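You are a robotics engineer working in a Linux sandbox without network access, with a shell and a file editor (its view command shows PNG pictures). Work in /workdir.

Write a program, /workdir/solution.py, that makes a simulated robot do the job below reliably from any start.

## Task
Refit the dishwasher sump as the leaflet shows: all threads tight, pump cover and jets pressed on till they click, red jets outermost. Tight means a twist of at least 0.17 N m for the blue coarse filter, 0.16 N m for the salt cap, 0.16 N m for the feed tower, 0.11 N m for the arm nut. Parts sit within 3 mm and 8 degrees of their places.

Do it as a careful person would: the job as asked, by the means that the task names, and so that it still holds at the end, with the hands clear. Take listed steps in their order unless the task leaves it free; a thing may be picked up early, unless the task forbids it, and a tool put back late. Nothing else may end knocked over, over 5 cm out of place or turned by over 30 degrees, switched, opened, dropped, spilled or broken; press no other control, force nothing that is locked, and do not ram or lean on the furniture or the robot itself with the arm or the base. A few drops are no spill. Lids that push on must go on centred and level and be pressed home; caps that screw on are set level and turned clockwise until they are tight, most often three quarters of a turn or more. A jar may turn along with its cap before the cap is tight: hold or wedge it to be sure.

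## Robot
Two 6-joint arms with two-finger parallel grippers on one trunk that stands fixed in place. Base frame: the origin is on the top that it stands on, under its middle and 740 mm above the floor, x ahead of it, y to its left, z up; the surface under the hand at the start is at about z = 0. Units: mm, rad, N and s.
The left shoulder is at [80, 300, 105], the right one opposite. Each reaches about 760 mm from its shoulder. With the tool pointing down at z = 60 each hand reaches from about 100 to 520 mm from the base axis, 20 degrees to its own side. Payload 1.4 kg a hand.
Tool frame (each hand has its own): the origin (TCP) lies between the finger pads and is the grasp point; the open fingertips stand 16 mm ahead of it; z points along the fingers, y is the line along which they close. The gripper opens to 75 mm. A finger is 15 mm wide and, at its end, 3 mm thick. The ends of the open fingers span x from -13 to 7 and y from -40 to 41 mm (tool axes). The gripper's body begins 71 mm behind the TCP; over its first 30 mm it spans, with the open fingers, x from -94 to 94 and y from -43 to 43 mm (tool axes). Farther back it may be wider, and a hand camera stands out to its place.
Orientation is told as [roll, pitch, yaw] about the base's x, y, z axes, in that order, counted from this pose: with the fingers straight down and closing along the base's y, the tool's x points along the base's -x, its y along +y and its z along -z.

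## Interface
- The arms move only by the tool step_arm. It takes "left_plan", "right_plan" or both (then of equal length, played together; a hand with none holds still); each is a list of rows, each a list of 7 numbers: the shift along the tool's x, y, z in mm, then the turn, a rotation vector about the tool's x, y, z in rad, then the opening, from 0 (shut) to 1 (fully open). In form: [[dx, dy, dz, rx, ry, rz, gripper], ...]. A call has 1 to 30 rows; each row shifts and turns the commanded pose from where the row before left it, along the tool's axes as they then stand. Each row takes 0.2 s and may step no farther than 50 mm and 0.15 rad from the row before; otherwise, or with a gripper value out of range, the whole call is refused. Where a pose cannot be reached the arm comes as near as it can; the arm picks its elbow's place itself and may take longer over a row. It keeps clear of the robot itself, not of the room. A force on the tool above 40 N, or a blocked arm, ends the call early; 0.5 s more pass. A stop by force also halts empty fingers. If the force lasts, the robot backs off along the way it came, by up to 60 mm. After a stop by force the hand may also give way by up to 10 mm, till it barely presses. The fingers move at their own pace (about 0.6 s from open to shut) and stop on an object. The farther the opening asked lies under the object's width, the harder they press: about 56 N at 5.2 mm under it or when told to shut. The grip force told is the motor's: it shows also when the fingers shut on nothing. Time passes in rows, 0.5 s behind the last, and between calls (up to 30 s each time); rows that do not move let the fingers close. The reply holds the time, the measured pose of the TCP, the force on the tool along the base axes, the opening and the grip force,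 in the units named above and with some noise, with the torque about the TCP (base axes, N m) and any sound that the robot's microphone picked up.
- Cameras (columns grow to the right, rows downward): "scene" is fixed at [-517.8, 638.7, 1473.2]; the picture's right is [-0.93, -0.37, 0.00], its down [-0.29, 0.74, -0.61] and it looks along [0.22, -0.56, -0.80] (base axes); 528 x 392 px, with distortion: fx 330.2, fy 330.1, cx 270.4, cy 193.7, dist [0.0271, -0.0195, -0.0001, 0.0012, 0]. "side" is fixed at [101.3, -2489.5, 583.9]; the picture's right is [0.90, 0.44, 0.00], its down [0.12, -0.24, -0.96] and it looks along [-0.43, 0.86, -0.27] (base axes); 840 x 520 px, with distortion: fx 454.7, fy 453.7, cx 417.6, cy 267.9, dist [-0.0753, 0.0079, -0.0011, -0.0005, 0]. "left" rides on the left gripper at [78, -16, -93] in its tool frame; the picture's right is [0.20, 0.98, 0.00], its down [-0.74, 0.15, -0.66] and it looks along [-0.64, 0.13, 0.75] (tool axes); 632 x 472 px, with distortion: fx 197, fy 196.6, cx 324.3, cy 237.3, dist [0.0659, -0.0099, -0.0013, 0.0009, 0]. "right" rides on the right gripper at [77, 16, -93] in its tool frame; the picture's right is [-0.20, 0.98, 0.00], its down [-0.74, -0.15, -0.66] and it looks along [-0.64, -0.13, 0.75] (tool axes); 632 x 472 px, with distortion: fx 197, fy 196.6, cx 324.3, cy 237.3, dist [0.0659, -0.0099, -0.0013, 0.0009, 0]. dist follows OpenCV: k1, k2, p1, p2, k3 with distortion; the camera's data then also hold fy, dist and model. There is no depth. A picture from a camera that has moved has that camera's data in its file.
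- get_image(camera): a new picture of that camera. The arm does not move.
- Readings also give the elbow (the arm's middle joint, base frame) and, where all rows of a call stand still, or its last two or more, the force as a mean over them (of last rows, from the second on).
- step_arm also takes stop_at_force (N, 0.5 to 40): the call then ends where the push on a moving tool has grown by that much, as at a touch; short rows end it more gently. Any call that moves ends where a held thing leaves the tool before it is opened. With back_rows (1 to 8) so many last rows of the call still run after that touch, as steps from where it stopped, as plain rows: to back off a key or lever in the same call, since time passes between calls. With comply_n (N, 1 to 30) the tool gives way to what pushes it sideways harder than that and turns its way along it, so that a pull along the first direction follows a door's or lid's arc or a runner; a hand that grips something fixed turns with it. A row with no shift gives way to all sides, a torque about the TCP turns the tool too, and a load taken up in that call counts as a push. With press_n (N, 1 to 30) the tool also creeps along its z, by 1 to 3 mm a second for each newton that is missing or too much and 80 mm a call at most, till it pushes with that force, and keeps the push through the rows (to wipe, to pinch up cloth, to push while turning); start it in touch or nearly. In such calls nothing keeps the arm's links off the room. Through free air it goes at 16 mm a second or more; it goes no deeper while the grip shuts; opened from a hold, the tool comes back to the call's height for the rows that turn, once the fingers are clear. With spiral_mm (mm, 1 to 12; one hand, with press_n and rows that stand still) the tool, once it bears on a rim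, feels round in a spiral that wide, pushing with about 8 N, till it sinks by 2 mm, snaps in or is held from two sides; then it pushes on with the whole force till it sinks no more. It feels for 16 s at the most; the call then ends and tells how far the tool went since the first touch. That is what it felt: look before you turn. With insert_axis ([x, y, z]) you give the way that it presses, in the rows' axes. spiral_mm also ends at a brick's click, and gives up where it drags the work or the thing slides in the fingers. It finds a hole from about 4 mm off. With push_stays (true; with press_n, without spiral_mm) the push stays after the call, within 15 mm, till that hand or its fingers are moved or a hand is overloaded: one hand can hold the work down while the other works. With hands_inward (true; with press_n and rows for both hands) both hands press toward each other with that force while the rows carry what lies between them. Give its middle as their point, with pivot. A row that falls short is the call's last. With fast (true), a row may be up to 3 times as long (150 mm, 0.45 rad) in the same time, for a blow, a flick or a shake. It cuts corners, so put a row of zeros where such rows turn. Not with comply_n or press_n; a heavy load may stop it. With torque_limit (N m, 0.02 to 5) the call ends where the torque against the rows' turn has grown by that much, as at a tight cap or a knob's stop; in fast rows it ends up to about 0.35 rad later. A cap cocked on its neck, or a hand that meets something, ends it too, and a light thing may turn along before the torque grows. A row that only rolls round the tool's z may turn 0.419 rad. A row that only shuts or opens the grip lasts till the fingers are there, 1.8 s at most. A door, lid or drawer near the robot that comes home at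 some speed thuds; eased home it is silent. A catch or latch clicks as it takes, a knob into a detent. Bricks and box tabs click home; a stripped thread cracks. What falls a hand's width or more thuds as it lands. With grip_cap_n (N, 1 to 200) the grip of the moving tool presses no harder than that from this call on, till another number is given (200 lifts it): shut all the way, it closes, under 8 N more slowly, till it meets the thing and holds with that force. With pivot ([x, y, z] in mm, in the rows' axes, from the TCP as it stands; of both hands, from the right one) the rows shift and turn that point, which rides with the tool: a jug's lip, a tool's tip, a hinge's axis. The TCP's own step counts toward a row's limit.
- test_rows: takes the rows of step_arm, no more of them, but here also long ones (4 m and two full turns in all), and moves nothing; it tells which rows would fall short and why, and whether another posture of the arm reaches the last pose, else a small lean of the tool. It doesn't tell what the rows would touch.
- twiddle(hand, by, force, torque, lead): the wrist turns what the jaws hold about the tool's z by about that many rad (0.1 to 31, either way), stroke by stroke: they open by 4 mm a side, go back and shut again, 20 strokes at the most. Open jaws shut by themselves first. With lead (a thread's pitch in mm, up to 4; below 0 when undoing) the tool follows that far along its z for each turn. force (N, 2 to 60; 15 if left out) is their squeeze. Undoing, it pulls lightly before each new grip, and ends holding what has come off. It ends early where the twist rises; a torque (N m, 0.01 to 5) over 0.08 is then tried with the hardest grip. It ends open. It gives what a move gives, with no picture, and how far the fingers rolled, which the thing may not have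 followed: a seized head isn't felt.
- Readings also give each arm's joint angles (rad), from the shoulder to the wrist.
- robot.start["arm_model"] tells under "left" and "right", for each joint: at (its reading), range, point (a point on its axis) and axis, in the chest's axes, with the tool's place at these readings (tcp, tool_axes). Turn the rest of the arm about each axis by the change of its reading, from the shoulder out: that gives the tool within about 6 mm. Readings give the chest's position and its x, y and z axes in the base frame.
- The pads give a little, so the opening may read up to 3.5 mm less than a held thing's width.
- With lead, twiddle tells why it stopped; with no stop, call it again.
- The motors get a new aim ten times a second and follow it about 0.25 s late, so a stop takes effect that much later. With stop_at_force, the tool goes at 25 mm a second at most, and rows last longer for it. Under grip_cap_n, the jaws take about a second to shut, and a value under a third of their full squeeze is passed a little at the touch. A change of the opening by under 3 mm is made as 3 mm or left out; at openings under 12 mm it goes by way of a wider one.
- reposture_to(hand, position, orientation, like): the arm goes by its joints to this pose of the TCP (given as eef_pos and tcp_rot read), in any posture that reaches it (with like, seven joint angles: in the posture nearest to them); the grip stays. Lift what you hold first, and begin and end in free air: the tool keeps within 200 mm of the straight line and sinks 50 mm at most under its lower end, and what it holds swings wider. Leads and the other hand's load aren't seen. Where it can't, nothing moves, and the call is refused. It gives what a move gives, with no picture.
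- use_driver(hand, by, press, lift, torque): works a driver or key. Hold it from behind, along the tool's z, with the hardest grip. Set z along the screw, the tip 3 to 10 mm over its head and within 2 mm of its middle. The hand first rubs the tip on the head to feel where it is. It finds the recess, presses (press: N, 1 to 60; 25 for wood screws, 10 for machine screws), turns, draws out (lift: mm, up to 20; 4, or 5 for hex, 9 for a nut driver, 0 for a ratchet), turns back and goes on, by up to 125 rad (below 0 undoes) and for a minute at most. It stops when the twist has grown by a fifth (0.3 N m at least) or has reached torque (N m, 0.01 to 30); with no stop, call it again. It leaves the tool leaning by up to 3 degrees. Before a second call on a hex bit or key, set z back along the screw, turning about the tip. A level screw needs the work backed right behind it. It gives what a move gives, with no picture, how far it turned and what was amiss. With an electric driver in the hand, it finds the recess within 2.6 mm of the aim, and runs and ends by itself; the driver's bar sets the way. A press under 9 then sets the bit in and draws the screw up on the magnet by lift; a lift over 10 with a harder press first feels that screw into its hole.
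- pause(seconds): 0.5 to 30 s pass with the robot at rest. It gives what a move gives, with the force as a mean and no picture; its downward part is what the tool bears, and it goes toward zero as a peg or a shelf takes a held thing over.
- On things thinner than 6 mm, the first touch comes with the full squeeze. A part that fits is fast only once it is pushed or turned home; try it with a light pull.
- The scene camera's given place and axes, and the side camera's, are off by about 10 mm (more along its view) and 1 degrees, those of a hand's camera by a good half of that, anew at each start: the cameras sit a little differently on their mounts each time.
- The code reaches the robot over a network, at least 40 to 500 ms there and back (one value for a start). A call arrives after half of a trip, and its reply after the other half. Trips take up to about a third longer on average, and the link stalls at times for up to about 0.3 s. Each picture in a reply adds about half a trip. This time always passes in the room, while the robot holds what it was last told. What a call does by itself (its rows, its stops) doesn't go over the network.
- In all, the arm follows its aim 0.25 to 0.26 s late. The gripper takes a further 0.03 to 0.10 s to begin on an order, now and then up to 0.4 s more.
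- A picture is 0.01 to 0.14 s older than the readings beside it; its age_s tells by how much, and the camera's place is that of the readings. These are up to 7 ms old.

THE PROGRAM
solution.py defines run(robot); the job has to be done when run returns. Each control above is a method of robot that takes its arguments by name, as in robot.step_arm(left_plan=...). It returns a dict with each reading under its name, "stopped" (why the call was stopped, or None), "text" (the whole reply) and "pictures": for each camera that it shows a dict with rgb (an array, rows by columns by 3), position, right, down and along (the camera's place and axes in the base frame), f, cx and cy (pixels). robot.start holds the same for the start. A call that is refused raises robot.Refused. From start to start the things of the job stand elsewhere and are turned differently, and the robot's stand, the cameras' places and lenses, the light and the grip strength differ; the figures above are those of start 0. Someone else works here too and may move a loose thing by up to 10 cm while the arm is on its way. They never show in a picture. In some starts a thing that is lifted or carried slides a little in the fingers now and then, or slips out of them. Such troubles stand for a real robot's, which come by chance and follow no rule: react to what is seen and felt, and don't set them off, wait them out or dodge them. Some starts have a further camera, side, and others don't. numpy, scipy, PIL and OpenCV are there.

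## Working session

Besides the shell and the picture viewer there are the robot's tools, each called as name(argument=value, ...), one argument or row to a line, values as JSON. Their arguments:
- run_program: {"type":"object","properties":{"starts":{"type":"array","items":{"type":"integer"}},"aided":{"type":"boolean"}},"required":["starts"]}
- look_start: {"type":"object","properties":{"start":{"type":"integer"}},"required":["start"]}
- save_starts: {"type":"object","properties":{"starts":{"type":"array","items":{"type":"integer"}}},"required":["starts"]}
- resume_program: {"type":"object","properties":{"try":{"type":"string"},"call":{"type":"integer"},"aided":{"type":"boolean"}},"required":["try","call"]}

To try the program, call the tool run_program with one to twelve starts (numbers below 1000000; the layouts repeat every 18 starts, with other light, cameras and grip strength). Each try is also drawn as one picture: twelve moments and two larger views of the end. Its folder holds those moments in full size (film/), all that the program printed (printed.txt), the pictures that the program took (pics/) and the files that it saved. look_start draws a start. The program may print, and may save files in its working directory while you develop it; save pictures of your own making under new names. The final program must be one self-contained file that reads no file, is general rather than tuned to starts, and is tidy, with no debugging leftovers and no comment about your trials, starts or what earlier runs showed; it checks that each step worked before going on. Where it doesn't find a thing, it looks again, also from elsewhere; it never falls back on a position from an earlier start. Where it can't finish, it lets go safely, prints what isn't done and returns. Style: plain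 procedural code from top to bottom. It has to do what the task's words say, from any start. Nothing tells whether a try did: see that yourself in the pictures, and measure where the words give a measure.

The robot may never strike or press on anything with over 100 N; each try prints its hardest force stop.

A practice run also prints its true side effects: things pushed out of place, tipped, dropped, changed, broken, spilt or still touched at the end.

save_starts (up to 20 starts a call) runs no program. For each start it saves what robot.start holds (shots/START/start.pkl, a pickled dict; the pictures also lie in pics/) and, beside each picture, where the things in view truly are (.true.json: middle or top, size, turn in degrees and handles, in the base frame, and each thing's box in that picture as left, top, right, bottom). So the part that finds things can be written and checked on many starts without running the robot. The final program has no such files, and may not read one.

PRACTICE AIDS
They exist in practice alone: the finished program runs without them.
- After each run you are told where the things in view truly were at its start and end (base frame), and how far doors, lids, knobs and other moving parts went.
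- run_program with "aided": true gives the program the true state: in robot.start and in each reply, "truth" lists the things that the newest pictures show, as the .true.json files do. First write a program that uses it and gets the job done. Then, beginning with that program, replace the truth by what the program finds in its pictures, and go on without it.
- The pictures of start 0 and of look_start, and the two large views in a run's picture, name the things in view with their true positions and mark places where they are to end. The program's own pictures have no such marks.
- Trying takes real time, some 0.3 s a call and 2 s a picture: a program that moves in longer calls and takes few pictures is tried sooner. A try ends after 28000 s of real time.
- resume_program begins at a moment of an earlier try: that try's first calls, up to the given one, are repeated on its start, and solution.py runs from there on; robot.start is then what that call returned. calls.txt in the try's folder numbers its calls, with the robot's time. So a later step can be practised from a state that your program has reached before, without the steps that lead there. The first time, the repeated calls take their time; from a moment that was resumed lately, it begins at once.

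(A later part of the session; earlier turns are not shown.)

run_program(
  starts=[18,19,20,22,23,25,26,29,31,32,34,35],
  aided=true,
)

```text
start 18: the program ran to its end; ended at 1486 s after 746 calls; force stops 0; side effects: none; picture: runs/015_start18/film.png
truly, at the start (base frame, mm): pump impeller middle [161.0, -72.0, 14.0], turned -9.0 degrees; flat sieve middle [433.0, 245.0, 19.0], turned -90.0 degrees; fine filter middle [470.0, 400.0, 32.0], turned 94.0 degrees; salt strainer middle [317.0, -173.0, 24.0], turned 37.0 degrees; yellow bearing ring middle [253.0, 245.0, 26.0], turned -90.0 degrees; spray arm middle [246.0, 10.0, 24.0], turned -90.0 degrees; pump cover middle [283.0, -309.0, 28.0], turned 149.0 degrees; blue coarse filter middle [325.0, 415.0, 37.0], turned -168.0 degrees; salt cap middle [392.0, -378.0, 27.0], turned -151.0 degrees; feed tower middle [318.0, 303.0, 28.0], turned 155.0 degrees; arm nut middle [179.0, 157.0, 10.0], turned 12.0 degrees; red jet middle [482.0, -201.0, 20.0], turned -147.0 degrees; green jet middle [449.0, -273.0, 20.0], turned 165.0 degrees; green jet middle [324.0, -235.0, 20.0], turned -23.0 degrees; red jet middle [529.0, -340.0, 9.0], turned -134.0 degrees; dishwasher sump middle [400.0, 10.0, 32.0], turned -90.0 degrees
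truly, at the end (base frame, mm): pump impeller middle [349.0, -42.0, 49.0], turned -26.0 degrees; flat sieve middle [383.0, 91.0, 43.0], turned -117.0 degrees; fine filter middle [383.0, 91.0, 56.0], turned 58.0 degrees; salt strainer middle [436.0, -91.0, 48.0], turned 33.0 degrees; spray arm middle [422.0, 9.0, 119.0], turned -90.0 degrees; pump cover middle [348.0, -42.0, 52.0], turned -169.0 degrees; blue coarse filter middle [383.0, 92.0, 63.0], turned -163.0 degrees; salt cap middle [436.0, -91.0, 51.0], turned -45.0 degrees; feed tower middle [423.0, 9.0, 87.0], turned 151.0 degrees; arm nut middle [269.0, 100.0, 21.0], turned -13.0 degrees; red jet middle [482.0, -201.0, 20.0], turned -147.0 degrees; green jet middle [449.0, -273.0, 20.0], turned 165.0 degrees; green jet middle [324.0, -235.0, 20.0], turned -23.0 degrees; red jet middle [529.0, -340.0, 9.0], turned -134.0 degrees; beige work board middle [358.0, 10.0, 11.0], turned -90.0 degrees; dishwasher sump middle [401.0, 9.0, 32.0], turned -90.0 degrees
flat sieve: it does not sit on its seat
coarse filter: it slipped out of the fingers
coarse filter: it is no longer where it was
coarse filter: it is no longer where it was
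coarse filter: it is no longer where it was
coarse filter: it is no longer where it was
arm nut: it does not go onto its seat
arm nut: it does not go onto its seat
arm nut: it does not go onto its seat
^^^^^^^^^^^^^^^^^^^^^^^^^^^^^^^^^^^^^^^^^^^^^^^^^^^^^^^^^^^^^^^^^^^^^^^^^^^^^^^^^^^^^^^^^^^
  File "/workdir/src/a_geometry.py", line 140, in note
    if hasattr(job.robot, "note"): job.robot.note(*a)  # DEV
                                   ~~~~~~~~~~~~~~^^^^
  File "/workdir/dev/harness.py", line 23, in note
    if time.time()-s.t0>3600 and a[1:2]!=('end',): raise RuntimeError('too long')
                                                   ^^^^^^^^^^^^^^^^^^^^^^^^^^^^^^
RuntimeError: too long

start 19: the program ran to its end; ended at 1621 s after 852 calls; force stops 0; side effects: sump nut is still touched; picture: runs/015_start19/film.png
truly, at the start (base frame, mm): pump impeller middle [201.0, -411.0, 20.0], turned 35.0 degrees; flat sieve middle [433.0, 195.0, 19.0], turned -90.0 degrees; fine filter middle [475.0, 325.0, 32.0], turned -108.0 degrees; salt strainer middle [343.0, -255.0, 24.0], turned -90.0 degrees; spray arm middle [148.0, -7.0, 13.0], turned -76.0 degrees; pump cover middle [222.0, -213.0, 28.0], turned -46.0 degrees; blue coarse filter middle [322.0, 345.0, 37.0], turned 117.0 degrees; salt cap middle [455.0, -359.0, 27.0], turned -46.0 degrees; feed tower middle [335.0, 194.0, 28.0], turned -105.0 degrees; arm nut middle [195.0, 244.0, 10.0], turned -82.0 degrees; red jet middle [386.0, -218.0, 20.0], turned 171.0 degrees; green jet middle [491.0, -470.0, 9.0], turned -136.0 degrees; green jet middle [434.0, -440.0, 20.0], turned 76.0 degrees; red jet middle [382.0, -426.0, 20.0], turned -26.0 degrees; dishwasher sump middle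 [400.0, -40.0, 32.0], turned -90.0 degrees; beige work board middle [358.0, -40.0, 11.0], turned -90.0 degrees
truly, at the end (base frame, mm): pump impeller middle [347.0, -92.0, 48.0], turned 168.0 degrees; flat sieve middle [381.0, 43.0, 43.0], turned -116.0 degrees; fine filter middle [381.0, 42.0, 56.0], turned -136.0 degrees; salt strainer middle [434.0, -140.0, 47.0], turned -68.0 degrees; yellow bearing ring middle [421.0, -40.0, 102.0], turned -117.0 degrees; spray arm middle [421.0, -40.0, 119.0], turned -90.0 degrees; pump cover middle [347.0, -92.0, 52.0], turned -15.0 degrees; blue coarse filter middle [381.0, 42.0, 63.0], turned 128.0 degrees; salt cap middle [435.0, -140.0, 51.0], turned 55.0 degrees; feed tower middle [421.0, -40.0, 87.0], turned 147.0 degrees; arm nut middle [249.0, -29.0, 21.0], turned -66.0 degrees; green jet middle [491.0, -470.0, 9.0], turned -136.0 degrees; green jet middle [434.0, -440.0, 20.0], turned 76.0 degrees; red jet middle [382.0, -426.0, 20.0], turned -27.0 degrees; beige work board middle [358.0, -40.0, 10.0], turned -90.0 degrees; dishwasher sump middle [399.0, -40.0, 32.0], turned -90.0 degrees
flat sieve: it slipped out of the fingers
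arm nut: the hand did not get down to it
arm nut: it does not go onto its seat
arm nut: it does not go onto its seat
.force)
    ~~~~^^^^^^^^^^^^^^^^^^^^^^^^^^^^^^^^^^^^^^^^^^^^^^^^^^^^^^^^^^^^^^^^^^^^^^^^^^^
  File "/workdir/src/a_geometry.py", line 140, in note
    if hasattr(job.robot, "note"): job.robot.note(*a)  # DEV
                                   ~~~~~~~~~~~~~~^^^^
  File "/workdir/dev/harness.py", line 23, in note
    if time.time()-s.t0>3600 and a[1:2]!=('end',): raise RuntimeError('too long')
                                                   ^^^^^^^^^^^^^^^^^^^^^^^^^^^^^^
RuntimeError: too long

start 20: the program ran to its end; ended at 1521 s after 785 calls; force stops 0; side effects: none; picture: runs/015_start20/film.png
truly, at the start (base frame, mm): pump impeller middle [172.0, 42.0, 14.0], turned -60.0 degrees; flat sieve middle [457.0, 384.0, 19.0], turned -167.0 degrees; fine filter middle [409.0, 556.0, 32.0], turned 12.0 degrees; salt strainer middle [301.0, -32.0, 24.0], turned -158.0 degrees; yellow bearing ring middle [253.0, 395.0, 26.0], turned -90.0 degrees; spray arm middle [246.0, 160.0, 24.0], turned -90.0 degrees; pump cover middle [194.0, -142.0, 23.0], turned -112.0 degrees; blue coarse filter middle [323.0, 541.0, 37.0], turned -46.0 degrees; salt cap middle [442.0, -273.0, 22.0], turned -70.0 degrees; feed tower middle [356.0, 422.0, 28.0], turned -21.0 degrees; arm nut middle [181.0, 375.0, 10.0], turned -178.0 degrees; red jet middle [389.0, -16.0, 20.0], turned 134.0 degrees; green jet middle [306.0, -180.0, 20.0], turned -93.0 degrees; green jet middle [461.0, -196.0, 20.0], turned 93.0 degrees; red jet middle [497.0, -106.0, 20.0], turned 113.0 degrees; red tea towel middle [366.0, -431.0, 25.0], its own corners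 [[510.0, -447.0, 1.0], [363.0, -367.0, 3.0], [269.0, -510.0, 1.0], [381.0, -502.0, 1.0]], 21% lying open
truly, at the end (base frame, mm): pump impeller middle [348.0, 107.0, 49.0], turned -39.0 degrees; flat sieve middle [383.0, 240.0, 43.0], turned 160.0 degrees; fine filter middle [383.0, 240.0, 56.0], turned -32.0 degrees; salt strainer middle [436.0, 59.0, 48.0], turned -83.0 degrees; yellow bearing ring middle [422.0, 159.0, 102.0], turned -149.0 degrees; spray arm middle [422.0, 159.0, 119.0], turned -89.0 degrees; pump cover middle [348.0, 107.0, 52.0], turned -70.0 degrees; blue coarse filter middle [382.0, 241.0, 63.0], turned -34.0 degrees; salt cap middle [436.0, 59.0, 51.0], turned 82.0 degrees; feed tower middle [422.0, 159.0, 87.0], turned -168.0 degrees; arm nut middle [422.0, 159.0, 136.0], turned -173.0 degrees; red jet middle [389.0, -16.0, 20.0], turned 134.0 degrees; green jet middle [306.0, -180.0, 20.0], turned -93.0 degrees; green jet middle [461.0, -196.0, 20.0], turned 93.0 degrees; red jet middle [497.0, -106.0, 20.0], turned 113.0 degrees; dishwasher sump middle [400.0, 159.0, 32.0], turned -90.0 degrees
bearing ring: it does not sit on its seat
arm nut: the thread does not come up tight
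arm nut: the thread does not come up tight
arm nut: the thread does not come up tight
arm nut: the thread does not come up tight
^^^^^^^^^^^^^^^^^^^^^^^^^^^^^^^^^^^^^^^^^^^^^^^^^^^^^^^^^^^^^^^^^^^^^^^^^^^^^^^^^^^^^^^^^^^
  File "/workdir/src/a_geometry.py", line 140, in note
    if hasattr(job.robot, "note"): job.robot.note(*a)  # DEV
                                   ~~~~~~~~~~~~~~^^^^
  File "/workdir/dev/harness.py", line 23, in note
    if time.time()-s.t0>3600 and a[1:2]!=('end',): raise RuntimeError('too long')
                                                   ^^^^^^^^^^^^^^^^^^^^^^^^^^^^^^
RuntimeError: too long

start 22: the program ran to its end; ended at 1394 s after 898 calls; force stops 0; side effects: sump nut is still touched; picture: runs/015_start22/film.png
truly, at the start (base frame, mm): pump impeller middle [238.0, -107.0, 25.0], turned 98.0 degrees; flat sieve middle [433.0, 295.0, 19.0], turned -90.0 degrees; fine filter middle [354.0, 471.0, 32.0], turned -101.0 degrees; salt strainer middle [375.0, -127.0, 24.0], turned -132.0 degrees; yellow bearing ring middle [253.0, 295.0, 26.0], turned -90.0 degrees; spray arm middle [245.0, 97.0, 24.0], turned 88.0 degrees; pump cover middle [227.0, -273.0, 28.0], turned -4.0 degrees; blue coarse filter middle [292.0, 372.0, 37.0], turned -26.0 degrees; salt cap middle [322.0, -280.0, 27.0], turned 163.0 degrees; feed tower middle [464.0, 452.0, 27.0], turned -14.0 degrees; arm nut middle [152.0, 355.0, 10.0], turned 159.0 degrees; red jet middle [530.0, -158.0, 9.0], turned 73.0 degrees; green jet middle [432.0, -329.0, 20.0], turned -133.0 degrees; green jet middle [495.0, -369.0, 8.0], turned 180.0 degrees; red jet middle [482.0, -253.0, 20.0], turned 151.0 degrees; dishwasher sump middle [400.0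, 60.0, 32.0], turned -90.0 degrees
truly, at the end (base frame, mm): pump impeller middle [348.0, 8.0, 49.0], turned 107.0 degrees; flat sieve middle [383.0, 141.0, 43.0], turned -113.0 degrees; fine filter middle [383.0, 142.0, 56.0], turned -154.0 degrees; salt strainer middle [436.0, -40.0, 48.0], turned -115.0 degrees; yellow bearing ring middle [423.0, 60.0, 102.0], turned -149.0 degrees; spray arm middle [422.0, 60.0, 119.0], turned 91.0 degrees; pump cover middle [348.0, 8.0, 52.0], turned 58.0 degrees; blue coarse filter middle [382.0, 142.0, 63.0], turned -13.0 degrees; salt cap middle [436.0, -40.0, 51.0], turned -98.0 degrees; feed tower middle [422.0, 60.0, 87.0], turned -115.0 degrees; arm nut middle [422.0, 60.0, 154.0], turned -128.0 degrees; red jet middle [530.0, -158.0, 9.0], turned 73.0 degrees; green jet middle [432.0, -329.0, 20.0], turned -133.0 degrees; green jet middle [495.0, -369.0, 8.0], turned 180.0 degrees; red jet middle [482.0, -253.0, 20.0], turned 150.0 degrees; dishwasher sump middle [400.0, 60.0, 32.0], turned -90.0 degrees
flat sieve: it does not sit on its seat
arm nut: it does not go onto its seat
arm nut: it does not go onto its seat
arm nut: it does not go onto its seat
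^^^^^^^^^^^^^^^^^^^^^^^^^^^^^^^^^^^^^^^^^^
  File "/workdir/src/a_geometry.py", line 140, in note
    if hasattr(job.robot, "note"): job.robot.note(*a)  # DEV
                                   ~~~~~~~~~~~~~~^^^^
  File "/workdir/dev/harness.py", line 23, in note
    if time.time()-s.t0>3600 and a[1:2]!=('end',): raise RuntimeError('too long')
                                 ^^^^^^^^^^^^^^^^
ValueError: The truth value of an array with more than one element is ambiguous. Use a.any() or a.all()

start 23: the program ran to its end; ended at 463 s after 280 calls; force stops 0; side effects: none; picture: runs/015_start23/film.png
truly, at the start (base frame, mm): flat sieve middle [341.0, 406.0, 19.0], turned -81.0 degrees; fine filter middle [515.0, 441.0, 28.0], turned 2.0 degrees; salt strainer middle [343.0, -55.0, 24.0], turned -90.0 degrees; yellow bearing ring middle [253.0, 395.0, 26.0], turned -90.0 degrees; spray arm middle [219.0, 177.0, 24.0], turned -90.0 degrees; pump cover middle [272.0, -220.0, 28.0], turned 151.0 degrees; blue coarse filter middle [377.0, 517.0, 37.0], turned -167.0 degrees; salt cap middle [426.0, -273.0, 22.0], turned -164.0 degrees; feed tower middle [532.0, 716.0, 17.0], turned 68.0 degrees; arm nut middle [162.0, 392.0, 10.0], turned 143.0 degrees; red jet middle [458.0, -14.0, 20.0], turned -77.0 degrees; red jet middle [392.0, -139.0, 20.0], turned -171.0 degrees; red tea towel middle [366.0, -431.0, 25.0], its own corners [[510.0, -447.0, 1.0], [363.0, -367.0, 3.0], [269.0, -510.0, 1.0], [381.0, -502.0, 1.0]], 21% lying open; outlet tee middle [346.0, -286.0, -231.0], turned -90.0 degrees; beige work board middle [358.0, 160.0, 11.0], turned -90.0 degrees; brush pot middle [178.0, 535.0, -242.0], turned -90.0 degrees
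truly, at the end (base frame, mm): fine filter middle [515.0, 441.0, 28.0], turned 2.0 degrees; salt strainer middle [435.0, 60.0, 48.0], turned -113.0 degrees; spray arm middle [219.0, 177.0, 24.0], turned -90.0 degrees; pump cover middle [272.0, -220.0, 28.0], turned 151.0 degrees; blue coarse filter middle [377.0, 517.0, 37.0], turned -167.0 degrees; salt cap middle [426.0, -274.0, 22.0], turned -164.0 degrees; feed tower middle [532.0, 716.0, 17.0], turned 68.0 degrees; arm nut middle [162.0, 392.0, 10.0], turned 143.0 degrees; red tea towel middle [366.0, -431.0, 25.0], its own corners [[510.0, -447.0, 1.0], [363.0, -367.0, 3.0], [269.0, -510.0, 1.0], [381.0, -502.0, 1.0]], 21% lying open; beige work board middle [358.0, 160.0, 11.0], turned -90.0 degrees; dishwasher sump middle [400.0, 160.0, 32.0], turned -90.0 degrees
flat sieve: it does not sit on its seat
salt strainer: it is no longer where it was
Stopped: the fine filter was not found
Not done: fine filter, pump cover, salt cap, coarse filter, feed tower, bearing ring, spray arm, arm nut, green jet, green jet, red jet, red jet

start 25: the program ran to its end; ended at 1276 s after 774 calls; force stops 0; side effects: sump nut is still touched; picture: runs/015_start25/film.png
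truly, at the start (base frame, mm): pump impeller middle [162.0, 85.0, 14.0], turned -43.0 degrees; flat sieve middle [433.0, 295.0, 19.0], turned -90.0 degrees; fine filter middle [403.0, 390.0, 32.0], turned -173.0 degrees; salt strainer middle [399.0, -123.0, 24.0], turned -135.0 degrees; spray arm middle [246.0, 60.0, 24.0], turned -90.0 degrees; pump cover middle [172.0, -84.0, 17.0], turned 2.0 degrees; blue coarse filter middle [294.0, 459.0, 37.0], turned -37.0 degrees; salt cap middle [479.0, -350.0, 27.0], turned -159.0 degrees; feed tower middle [502.0, 470.0, 27.0], turned 47.0 degrees; arm nut middle [148.0, 312.0, 10.0], turned 9.0 degrees; red jet middle [456.0, -105.0, 20.0], turned 26.0 degrees; green jet middle [401.0, -170.0, 20.0], turned -90.0 degrees; red jet middle [410.0, -378.0, 9.0], turned -36.0 degrees; dishwasher sump middle [400.0, 60.0, 32.0], turned -90.0 degrees; red tea towel middle [366.0, -531.0, 25.0], its own corners [[510.0, -547.0, 1.0], [363.0, -467.0, 3.0], [269.0, -610.0, 1.0], [381.0, -602.0, 1.0]], 21% lying open; beige work board middle [358.0, 60.0, 11.0], turned -90.0 degrees
truly, at the end (base frame, mm): pump impeller middle [348.0, 9.0, 49.0], turned -35.0 degrees; flat sieve middle [384.0, 142.0, 43.0], turned -120.0 degrees; fine filter middle [384.0, 142.0, 56.0], turned 134.0 degrees; salt strainer middle [435.0, -40.0, 48.0], turned -133.0 degrees; yellow bearing ring middle [422.0, 60.0, 102.0], turned -151.0 degrees; spray arm middle [423.0, 60.0, 119.0], turned -78.0 degrees; pump cover middle [348.0, 9.0, 52.0], turned 23.0 degrees; blue coarse filter middle [383.0, 142.0, 63.0], turned -39.0 degrees; salt cap middle [435.0, -40.0, 51.0], turned -54.0 degrees; feed tower middle [422.0, 60.0, 87.0], turned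 139.0 degrees; arm nut middle [422.0, 60.0, 135.0], turned 80.0 degrees; red jet middle [410.0, -378.0, 9.0], turned -36.0 degrees; dishwasher sump middle [400.0, 60.0, 32.0], turned -91.0 degrees; beige work board middle [358.0, 60.0, 11.0], turned -90.0 degrees; sump leaflet middle [623.0, 67.0, 133.0], turned -91.0 degrees; red tea towel middle [366.0, -531.0, 25.0], its own corners [[510.0, -547.0, 1.0], [363.0, -467.0, 3.0], [269.0, -610.0, 1.0], [381.0, -602.0, 1.0]], 21% lying open
flat sieve: it does not sit on its seat
bearing ring: it does not sit on its seat
arm nut: it does not sit on its seat
arm nut: the thread does not come up tight
arm nut: the thread does not come up tight
arm nut: the thread does not come up tight
arm nut: the thread does not come up tight
arm nut: the thread does not come up tight
arm nut: the thread does not come up tight
arm nut: the thread does not come up tight
arm nut: the thread does not come up tight
arm nut: the thread does not come up tight
arm nut: the thread does not come up tight
"/workdir/src/j_job.py", line 15, in install
    note(job, "SETBACK", part.name, setback)
    ~~~~^^^^^^^^^^^^^^^^^^^^^^^^^^^^^^^^^^^^
  File "/workdir/src/a_geometry.py", line 140, in note
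    if hasattr(job.robot, "note"): job.robot.note(*a)  # DEV
                                   ~~~~~~~~~~~~~~^^^^
  File "/workdir/dev/harness.py", line 22, in note
    if s.sb>12: raise RuntimeError('too many setbacks')
                ^^^^^^^^^^^^^^^^^^^^^^^^^^^^^^^^^^^^^^^
RuntimeError: too many setbacks

start 26: the program ran to its end; ended at 1345 s after 858 calls; force stops 0; side effects: none; picture: runs/015_start26/film.png
truly, at the start (base frame, mm): pump impeller middle [154.0, 20.0, 14.0], turned 127.0 degrees; flat sieve middle [433.0, 195.0, 19.0], turned -90.0 degrees; fine filter middle [473.0, 318.0, 32.0], turned 30.0 degrees; salt strainer middle [373.0, -219.0, 24.0], turned 87.0 degrees; yellow bearing ring middle [253.0, 195.0, 26.0], turned -90.0 degrees; spray arm middle [166.0, -316.0, 13.0], turned -99.0 degrees; pump cover middle [248.0, -25.0, 28.0], turned 87.0 degrees; blue coarse filter middle [343.0, 351.0, 37.0], turned 170.0 degrees; salt cap middle [326.0, -355.0, 27.0], turned 180.0 degrees; feed tower middle [333.0, 215.0, 63.0], turned -90.0 degrees; arm nut middle [194.0, 211.0, 10.0], turned -159.0 degrees; red jet middle [428.0, -210.0, 20.0], turned 145.0 degrees; green jet middle [485.0, -388.0, 20.0], turned 116.0 degrees; green jet middle [292.0, -242.0, 20.0], turned -139.0 degrees; red jet middle [483.0, -324.0, 20.0], turned 36.0 degrees; dishwasher sump middle [400.0, -40.0, 32.0], turned -90.0 degrees
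truly, at the end (base frame, mm): flat sieve middle [383.0, 42.0, 43.0], turned -87.0 degrees; fine filter middle [383.0, 42.0, 56.0], turned -9.0 degrees; salt strainer middle [436.0, -140.0, 48.0], turned 92.0 degrees; yellow bearing ring middle [423.0, -40.0, 102.0], turned -114.0 degrees; spray arm middle [423.0, -39.0, 119.0], turned -90.0 degrees; pump cover middle [349.0, -92.0, 52.0], turned 65.0 degrees; blue coarse filter middle [383.0, 42.0, 63.0], turned -170.0 degrees; salt cap middle [437.0, -140.0, 51.0], turned -90.0 degrees; feed tower middle [423.0, -40.0, 87.0], turned -58.0 degrees; arm nut middle [423.0, -40.0, 147.0], turned -169.0 degrees; red jet middle [428.0, -210.0, 20.0], turned 145.0 degrees; green jet middle [485.0, -388.0, 20.0], turned 116.0 degrees; green jet middle [292.0, -242.0, 20.0], turned -139.0 degrees; red jet middle [483.0, -324.0, 20.0], turned 36.0 degrees; dishwasher sump middle [401.0, -40.0, 32.0], turned -90.0 degrees; beige work board middle [358.0, -40.0, 11.0], turned -90.0 degrees
bearing ring: it does not sit on its seat
arm nut: it does not go onto its seat
arm nut: it does not go onto its seat
arm nut: it does not go onto its seat
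arm nut: it does not go onto its seat
arm nut: it does not go onto its seat
arm nut: it does not sit on its seat
^^^^^^^^^^^^^^^^^^^^^^^^^^^^^^^^^^^^^^^^^^^^^^^^^^^^^^^^^^^^^^^^^^^^^^^^^^^^^^^^^^^^^^^^^^^
  File "/workdir/src/a_geometry.py", line 140, in note
    if hasattr(job.robot, "note"): job.robot.note(*a)  # DEV
                                   ~~~~~~~~~~~~~~^^^^
  File "/workdir/dev/harness.py", line 23, in note
    if time.time()-s.t0>3600 and a[1:2]!=('end',): raise RuntimeError('too long')
                                                   ^^^^^^^^^^^^^^^^^^^^^^^^^^^^^^
RuntimeError: too long

start 29: the program ran to its end; ended at 853 s after 489 calls; force stops 0; side effects: none; picture: runs/015_start29/film.png
truly, at the start (base frame, mm): pump impeller middle [249.0, -175.0, 25.0], turned 25.0 degrees; flat sieve middle [433.0, 245.0, 19.0], turned -90.0 degrees; fine filter middle [438.0, 355.0, 32.0], turned -90.0 degrees; salt strainer middle [343.0, -205.0, 24.0], turned -90.0 degrees; spray arm middle [203.0, 67.0, 22.0], turned -110.0 degrees; pump cover middle [229.0, -345.0, 28.0], turned 114.0 degrees; blue coarse filter middle [332.0, 401.0, 37.0], turned 114.0 degrees; salt cap middle [360.0, -336.0, 27.0], turned 11.0 degrees; feed tower middle [418.0, 417.0, 28.0], turned 149.0 degrees; red jet middle [392.0, -170.0, 20.0], turned 118.0 degrees; green jet middle [501.0, -372.0, 20.0], turned 4.0 degrees; green jet middle [355.0, -245.0, 20.0], turned -173.0 degrees; red jet middle [297.0, -272.0, 20.0], turned 67.0 degrees; dishwasher sump middle [400.0, 10.0, 32.0], turned -90.0 degrees; red tea towel middle [366.0, -581.0, 25.0], its own corners [[510.0, -597.0, 1.0], [363.0, -517.0, 3.0], [269.0, -660.0, 1.0], [381.0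, -652.0, 1.0]], 21% lying open; beige work board middle [358.0, 10.0, 11.0], turned -90.0 degrees
truly, at the end (base frame, mm): pump impeller middle [348.0, -42.0, 49.0], turned 30.0 degrees; flat sieve middle [383.0, 92.0, 43.0], turned -113.0 degrees; fine filter middle [438.0, 355.0, 32.0], turned -90.0 degrees; salt strainer middle [436.0, -90.0, 48.0], turned -82.0 degrees; spray arm middle [202.0, 67.0, 22.0], turned -109.0 degrees; pump cover middle [229.0, -345.0, 28.0], turned 114.0 degrees; blue coarse filter middle [332.0, 401.0, 37.0], turned 115.0 degrees; salt cap middle [360.0, -336.0, 27.0], turned 11.0 degrees; feed tower middle [418.0, 418.0, 28.0], turned 80.0 degrees; green jet middle [501.0, -372.0, 20.0], turned 4.0 degrees; red tea towel middle [366.0, -581.0, 25.0], its own corners [[510.0, -597.0, 1.0], [363.0, -517.0, 3.0], [269.0, -660.0, 1.0], [381.0, -652.0, 1.0]], 21% lying open
flat sieve: it does not sit on its seat
fine filter: it is no longer where it was
fine filter: it is no longer where it was
fine filter: it is no longer where it was
fine filter: it is no longer where it was
fine filter: the fingers did not close on it as they should
fine filter: it is no longer where it was
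fine filter: the fingers did not close on it as they should
fine filter: the fingers did not close on it as they should
Stopped: the fine filter was not found
Not done: fine filter, pump cover, salt cap, coarse filter, feed tower, bearing ring, spray arm, arm nut, green jet, green jet, red jet, red jet

start 31: the program ran to its end; ended at 869 s after 457 calls; force stops 0; side effects: none; picture: runs/015_start31/film.png
truly, at the start (base frame, mm): pump impeller middle [150.0, -410.0, 19.0], turned -102.0 degrees; flat sieve middle [383.0, 195.0, 19.0], turned -90.0 degrees; fine filter middle [417.0, 393.0, 27.0], turned 26.0 degrees; salt strainer middle [286.0, -232.0, 24.0], turned 6.0 degrees; yellow bearing ring middle [203.0, 195.0, 26.0], turned -90.0 degrees; spray arm middle [196.0, -40.0, 24.0], turned -90.0 degrees; pump cover middle [117.0, -167.0, 17.0], turned -149.0 degrees; blue coarse filter middle [356.0, 295.0, 37.0], turned 12.0 degrees; salt cap middle [295.0, -331.0, 27.0], turned 38.0 degrees; feed tower middle [265.0, 385.0, 27.0], turned 92.0 degrees; arm nut middle [125.0, 241.0, 10.0], turned -26.0 degrees; red jet middle [398.0, -230.0, 20.0], turned -90.0 degrees; green jet middle [349.0, -261.0, 20.0], turned 103.0 degrees; green jet middle [443.0, -287.0, 20.0], turned -179.0 degrees; red jet middle [425.0, -443.0, 20.0], turned -33.0 degrees; sump leaflet middle [570.0, -100.0, 133.0], turned -90.0 degrees
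truly, at the end (base frame, mm): pump impeller middle [298.0, -92.0, 49.0], turned 37.0 degrees; flat sieve middle [332.0, 42.0, 43.0], turned -117.0 degrees; fine filter middle [332.0, 42.0, 56.0], turned -43.0 degrees; salt strainer middle [385.0, -140.0, 48.0], turned 8.0 degrees; yellow bearing ring middle [203.0, 195.0, 26.0], turned -90.0 degrees; spray arm middle [196.0, -40.0, 24.0], turned -90.0 degrees; pump cover middle [298.0, -92.0, 52.0], turned -122.0 degrees; blue coarse filter middle [332.0, 42.0, 65.0], turned 152.0 degrees; salt cap middle [386.0, -140.0, 51.0], turned 141.0 degrees; feed tower middle [262.0, 386.0, 26.0], turned 140.0 degrees; arm nut middle [125.0, 241.0, 10.0], turned -26.0 degrees; red jet middle [425.0, -443.0, 20.0], turned -33.0 degrees; dishwasher sump middle [350.0, -40.0, 32.0], turned -90.0 degrees; beige work board middle [308.0, -40.0, 11.0], turned -90.0 degrees; red tea towel middle [316.0, -631.0, 25.0], its own corners [[460.0, -647.0, 1.0], [313.0, -567.0, 3.0], [219.0, -710.0, 1.0], [331.0, -702.0, 1.0]], 21% lying open; sump leaflet middle [571.0, -101.0, 133.0], turned -90.0 degrees
impeller: it does not sit on its seat
coarse filter: it slipped out of the fingers
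coarse filter: it is no longer where it was
coarse filter: it is no longer where it was
coarse filter: it is no longer where it was
coarse filter: it is no longer where it was
coarse filter: it is no longer where it was
coarse filter: it is no longer where it was
coarse filter: it is no longer where it was
coarse filter: it is no longer where it was
coarse filter: it is no longer where it was
coarse filter: it is no longer where it was
coarse filter: it is no longer where it was
"/workdir/src/j_job.py", line 15, in install
    note(job, "SETBACK", part.name, setback)
    ~~~~^^^^^^^^^^^^^^^^^^^^^^^^^^^^^^^^^^^^
  File "/workdir/src/a_geometry.py", line 140, in note
    if hasattr(job.robot, "note"): job.robot.note(*a)  # DEV
                                   ~~~~~~~~~~~~~~^^^^
  File "/workdir/dev/harness.py", line 22, in note
    if s.sb>12: raise RuntimeError('too many setbacks')
                ^^^^^^^^^^^^^^^^^^^^^^^^^^^^^^^^^^^^^^^
RuntimeError: too many setbacks

start 32: the program ran to its end; ended at 1542 s after 914 calls; force stops 0; side effects: sump nut is still touched; picture: runs/015_start32/film.png
truly, at the start (base frame, mm): pump impeller middle [177.0, 9.0, 14.0], turned -162.0 degrees; flat sieve middle [433.0, 345.0, 19.0], turned -90.0 degrees; fine filter middle [494.0, 446.0, 32.0], turned -20.0 degrees; salt strainer middle [479.0, -79.0, 24.0], turned -64.0 degrees; yellow bearing ring middle [253.0, 345.0, 26.0], turned -90.0 degrees; spray arm middle [246.0, 110.0, 24.0], turned -90.0 degrees; pump cover middle [162.0, -203.0, 17.0], turned -126.0 degrees; blue coarse filter middle [393.0, 569.0, 22.0], turned 17.0 degrees; salt cap middle [424.0, -206.0, 27.0], turned -127.0 degrees; feed tower middle [295.0, 435.0, 28.0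], turned -9.0 degrees; arm nut middle [198.0, 356.0, 15.0], turned -89.0 degrees; red jet middle [412.0, -86.0, 20.0], turned 149.0 degrees; green jet middle [396.0, -297.0, 20.0], turned 12.0 degrees; green jet middle [532.0, -308.0, 9.0], turned 65.0 degrees; red tea towel middle [366.0, -481.0, 25.0], its own corners [[510.0, -497.0, 1.0], [363.0, -417.0, 3.0], [269.0, -560.0, 1.0], [381.0, -552.0, 1.0]], 21% lying open; brush pot middle [178.0, 485.0, -242.0], turned -90.0 degrees
truly, at the end (base frame, mm): flat sieve middle [382.0, 191.0, 43.0], turned -119.0 degrees; fine filter middle [382.0, 192.0, 56.0], turned -73.0 degrees; yellow bearing ring middle [422.0, 110.0, 102.0], turned -154.0 degrees; spray arm middle [422.0, 111.0, 119.0], turned -89.0 degrees; pump cover middle [348.0, 58.0, 52.0], turned -94.0 degrees; blue coarse filter middle [382.0, 192.0, 63.0], turned -10.0 degrees; salt cap middle [436.0, 10.0, 51.0], turned -51.0 degrees; feed tower middle [422.0, 110.0, 87.0], turned 162.0 degrees; arm nut middle [422.0, 110.0, 147.0], turned 106.0 degrees; green jet middle [532.0, -308.0, 9.0], turned 65.0 degrees; dishwasher sump middle [400.0, 110.0, 32.0], turned -90.0 degrees; beige work board middle [358.0, 110.0, 11.0], turned -90.0 degrees; sump leaflet middle [633.0, 103.0, 133.0], turned -91.0 degrees; red tea towel middle [366.0, -481.0, 25.0], its own corners [[510.0, -497.0, 1.0], [363.0, -417.0, 3.0], [269.0, -560.0, 1.0], [381.0, -552.0, 1.0]], 21% lying open
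flat sieve: it does not sit on its seat
arm nut: the hand did not get through
arm nut: the hand did not get down to it
arm nut: the hand did not get down to it
arm nut: it does not go onto its seat
arm nut: it does not go onto its seat
F", arm.force)
    ~~~~^^^^^^^^^^^^^^^^^^^^^^^^^^^^^^^^^^^^^^^^^^^^^^^^^^^^^^^^^^^^^^^^^^^^
  File "/workdir/src/a_geometry.py", line 140, in note
    if hasattr(job.robot, "note"): job.robot.note(*a)  # DEV
                                   ~~~~~~~~~~~~~~^^^^
  File "/workdir/dev/harness.py", line 23, in note
    if time.time()-s.t0>3600 and a[1:2]!=('end',): raise RuntimeError('too long')
                                                   ^^^^^^^^^^^^^^^^^^^^^^^^^^^^^^
RuntimeError: too long

start 34: the program ran to its end; ended at 1454 s after 772 calls; force stops 0; side effects: none; picture: runs/015_start34/film.png
truly, at the start (base frame, mm): pump impeller middle [203.0, -3.0, 21.0], turned 178.0 degrees; flat sieve middle [433.0, 495.0, 19.0], turned -90.0 degrees; fine filter middle [521.0, 641.0, 27.0], turned -149.0 degrees; salt strainer middle [450.0, 64.0, 24.0], turned 55.0 degrees; yellow bearing ring middle [253.0, 495.0, 26.0], turned -90.0 degrees; spray arm middle [217.0, 317.0, 24.0], turned -89.0 degrees; pump cover middle [194.0, -74.0, 23.0], turned -68.0 degrees; blue coarse filter middle [403.0, 705.0, 22.0], turned 36.0 degrees; salt cap middle [344.0, -11.0, 27.0], turned -4.0 degrees; feed tower middle [331.0, 593.0, 28.0], turned 106.0 degrees; arm nut middle [176.0, 508.0, 10.0], turned -97.0 degrees; red jet middle [521.0, 49.0, 8.0], turned 88.0 degrees; green jet middle [482.0, 2.0, 20.0], turned 141.0 degrees; green jet middle [407.0, -168.0, 9.0], turned -139.0 degrees; red jet middle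 [416.0, -101.0, 20.0], turned -25.0 degrees; dishwasher sump middle [400.0, 260.0, 32.0], turned -90.0 degrees
truly, at the end (base frame, mm): pump impeller middle [310.0, 207.0, 49.0], turned -118.0 degrees; flat sieve middle [340.0, 342.0, 43.0], turned -112.0 degrees; fine filter middle [341.0, 342.0, 56.0], turned -162.0 degrees; salt strainer middle [399.0, 161.0, 48.0], turned 78.0 degrees; yellow bearing ring middle [383.0, 261.0, 102.0], turned -147.0 degrees; spray arm middle [383.0, 261.0, 119.0], turned -86.0 degrees; pump cover middle [310.0, 207.0, 52.0], turned -10.0 degrees; blue coarse filter middle [341.0, 342.0, 63.0], turned 52.0 degrees; salt cap middle [399.0, 161.0, 51.0], turned 85.0 degrees; feed tower middle [383.0, 261.0, 87.0], turned -115.0 degrees; arm nut middle [383.0, 261.0, 147.0], turned 155.0 degrees; green jet middle [482.0, 2.0, 20.0], turned 141.0 degrees; green jet middle [407.0, -168.0, 9.0], turned -139.0 degrees; red jet middle [416.0, -101.0, 20.0], turned -25.0 degrees; red tea towel middle [366.0, -331.0, 25.0], its own corners [[510.0, -347.0, 1.0], [363.0, -267.0, 3.0], [269.0, -410.0, 1.0], [381.0, -402.0, 1.0]], 21% lying open; dishwasher sump middle [361.0, 261.0, 32.0], turned -89.0 degrees
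impeller: no hand can take it where it lies
coarse filter: it slipped out of the fingers
spray arm: it does not sit on its seat
spray arm: it does not sit on its seat
arm nut: it does not sit on its seat
arm nut: it does not go onto its seat
Stopped: it slipped out of the fingers
Not done: arm nut, green jet, green jet, red jet, red jet

start 35: the program ran to its end; ended at 1121 s after 627 calls; force stops 0; side effects: none; picture: runs/015_start35/film.png
truly, at the start (base frame, mm): pump impeller middle [252.0, 22.0, 25.0], turned -52.0 degrees; flat sieve middle [433.0, 495.0, 19.0], turned -90.0 degrees; fine filter middle [337.0, 604.0, 32.0], turned -176.0 degrees; salt strainer middle [356.0, 43.0, 24.0], turned -36.0 degrees; yellow bearing ring middle [253.0, 495.0, 26.0], turned -90.0 degrees; spray arm middle [204.0, 225.0, 20.0], turned -95.0 degrees; pump cover middle [188.0, -79.0, 22.0], turned 170.0 degrees; blue coarse filter middle [437.0, 704.0, 22.0], turned -175.0 degrees; salt cap middle [290.0, -105.0, 27.0], turned 119.0 degrees; feed tower middle [364.0, 678.0, 27.0], turned 122.0 degrees; arm nut middle [171.0, 590.0, 10.0], turned -14.0 degrees; red jet middle [471.0, 71.0, 20.0], turned -96.0 degrees; green jet middle [404.0, -52.0, 20.0], turned -127.0 degrees; green jet middle [515.0, -74.0, 9.0], turned 168.0 degrees; red jet middle [427.0, -155.0, 20.0], turned 38.0 degrees; dishwasher sump middle [400.0, 260.0, 32.0], turned -90.0 degrees
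truly, at the end (base frame, mm): flat sieve middle [382.0, 341.0, 43.0], turned -123.0 degrees; fine filter middle [382.0, 341.0, 56.0], turned 148.0 degrees; salt strainer middle [436.0, 160.0, 48.0], turned -8.0 degrees; spray arm middle [422.0, 259.0, 119.0], turned -106.0 degrees; pump cover middle [348.0, 208.0, 52.0], turned -134.0 degrees; blue coarse filter middle [382.0, 342.0, 63.0], turned -145.0 degrees; salt cap middle [436.0, 160.0, 51.0], turned -141.0 degrees; feed tower middle [422.0, 260.0, 87.0], turned -137.0 degrees; arm nut middle [171.0, 590.0, 10.0], turned -14.0 degrees; red jet middle [471.0, 71.0, 20.0], turned -96.0 degrees; green jet middle [404.0, -52.0, 20.0], turned -127.0 degrees; red tea towel middle [366.0, -331.0, 25.0], its own corners [[510.0, -347.0, 1.0], [363.0, -267.0, 3.0], [269.0, -410.0, 1.0], [381.0, -402.0, 1.0]], 21% lying open; beige work board middle [358.0, 260.0, 11.0], turned -90.0 degrees; dishwasher sump middle [400.0, 260.0, 32.0], turned -90.0 degrees; dish drainer leaflet middle [597.0, -748.0, 213.0], turned -90.0 degrees
flat sieve: it does not sit on its seat
bearing ring: it does not sit on its seat
Stopped: no hand can turn the spray arm
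Not done: spray arm, arm nut, green jet, green jet, red jet, red jet
```

```bash
cd /workdir; ls; wc -l src/*.py dev/*.py; ls runs | tail -20
```

```text
dev
pics
runs
shots
solution.py
src
start0
tmp
   144 src/a_geometry.py
    95 src/b_shapes.py
   218 src/c_vision.py
   171 src/d_robot.py
    79 src/e_room.py
   137 src/f_motion.py
   277 src/g_finding.py
   237 src/h_planning.py
   427 src/i_handling.py
    57 src/j_job.py
    50 dev/ba.py
    30 dev/c1.py
    10 dev/c2.py
     8 dev/c3.py
    12 dev/c4.py
    20 dev/c5.py
     8 dev/c6.py
    22 dev/calib.py
    24 dev/cam.py
    36 dev/dbg.py
    52 dev/dry.py
   217 dev/eng.py
   161 dev/exp1.py
    29 dev/f1.py
    63 dev/f2.py
    49 dev/f3.py
    19 dev/g1.py
    18 dev/g10.py
    42 dev/g11.py
    20 dev/g2.py
     8 dev/g3.py
    14 dev/g4.py
    22 dev/g5.py
     9 dev/g6.py
     5 dev/g7.py
    12 dev/g8.py
    14 dev/g9.py
    47 dev/harness.py
     9 dev/k1.py
    18 dev/k2.py
    10 dev/k3.py
    22 dev/k4.py
    33 dev/kin.py
    14 dev/l1.py
    82 dev/lib0.py
    16 dev/p0.py
    24 dev/p1.py
    16 dev/p2.py
    14 dev/p3.py
    14 dev/p4.py
     6 dev/pr2.py
    23 dev/pr3.py
    22 dev/pr4.py
     3 dev/pr5.py
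    23 dev/probe1.py
    45 dev/shapes.py
    11 dev/sheet.py
    15 dev/t1.py
    15 dev/t10.py
    12 dev/t2.py
    18 dev/t3.py
    64 dev/t4.py
    19 dev/t5.py
    19 dev/t6.py
    13 dev/t7.py
    51 dev/t8.py
    25 dev/t9.py
     5 dev/v1.py
    19 dev/v2.py
  3543 total
008_start8
009_start8
010_start8
011_start8
012_start8
013_start8
014_start8
014_start9
015_start18
015_start19
015_start20
015_start22
015_start23
015_start25
015_start26
015_start29
015_start31
015_start32
015_start34
015_start35
```

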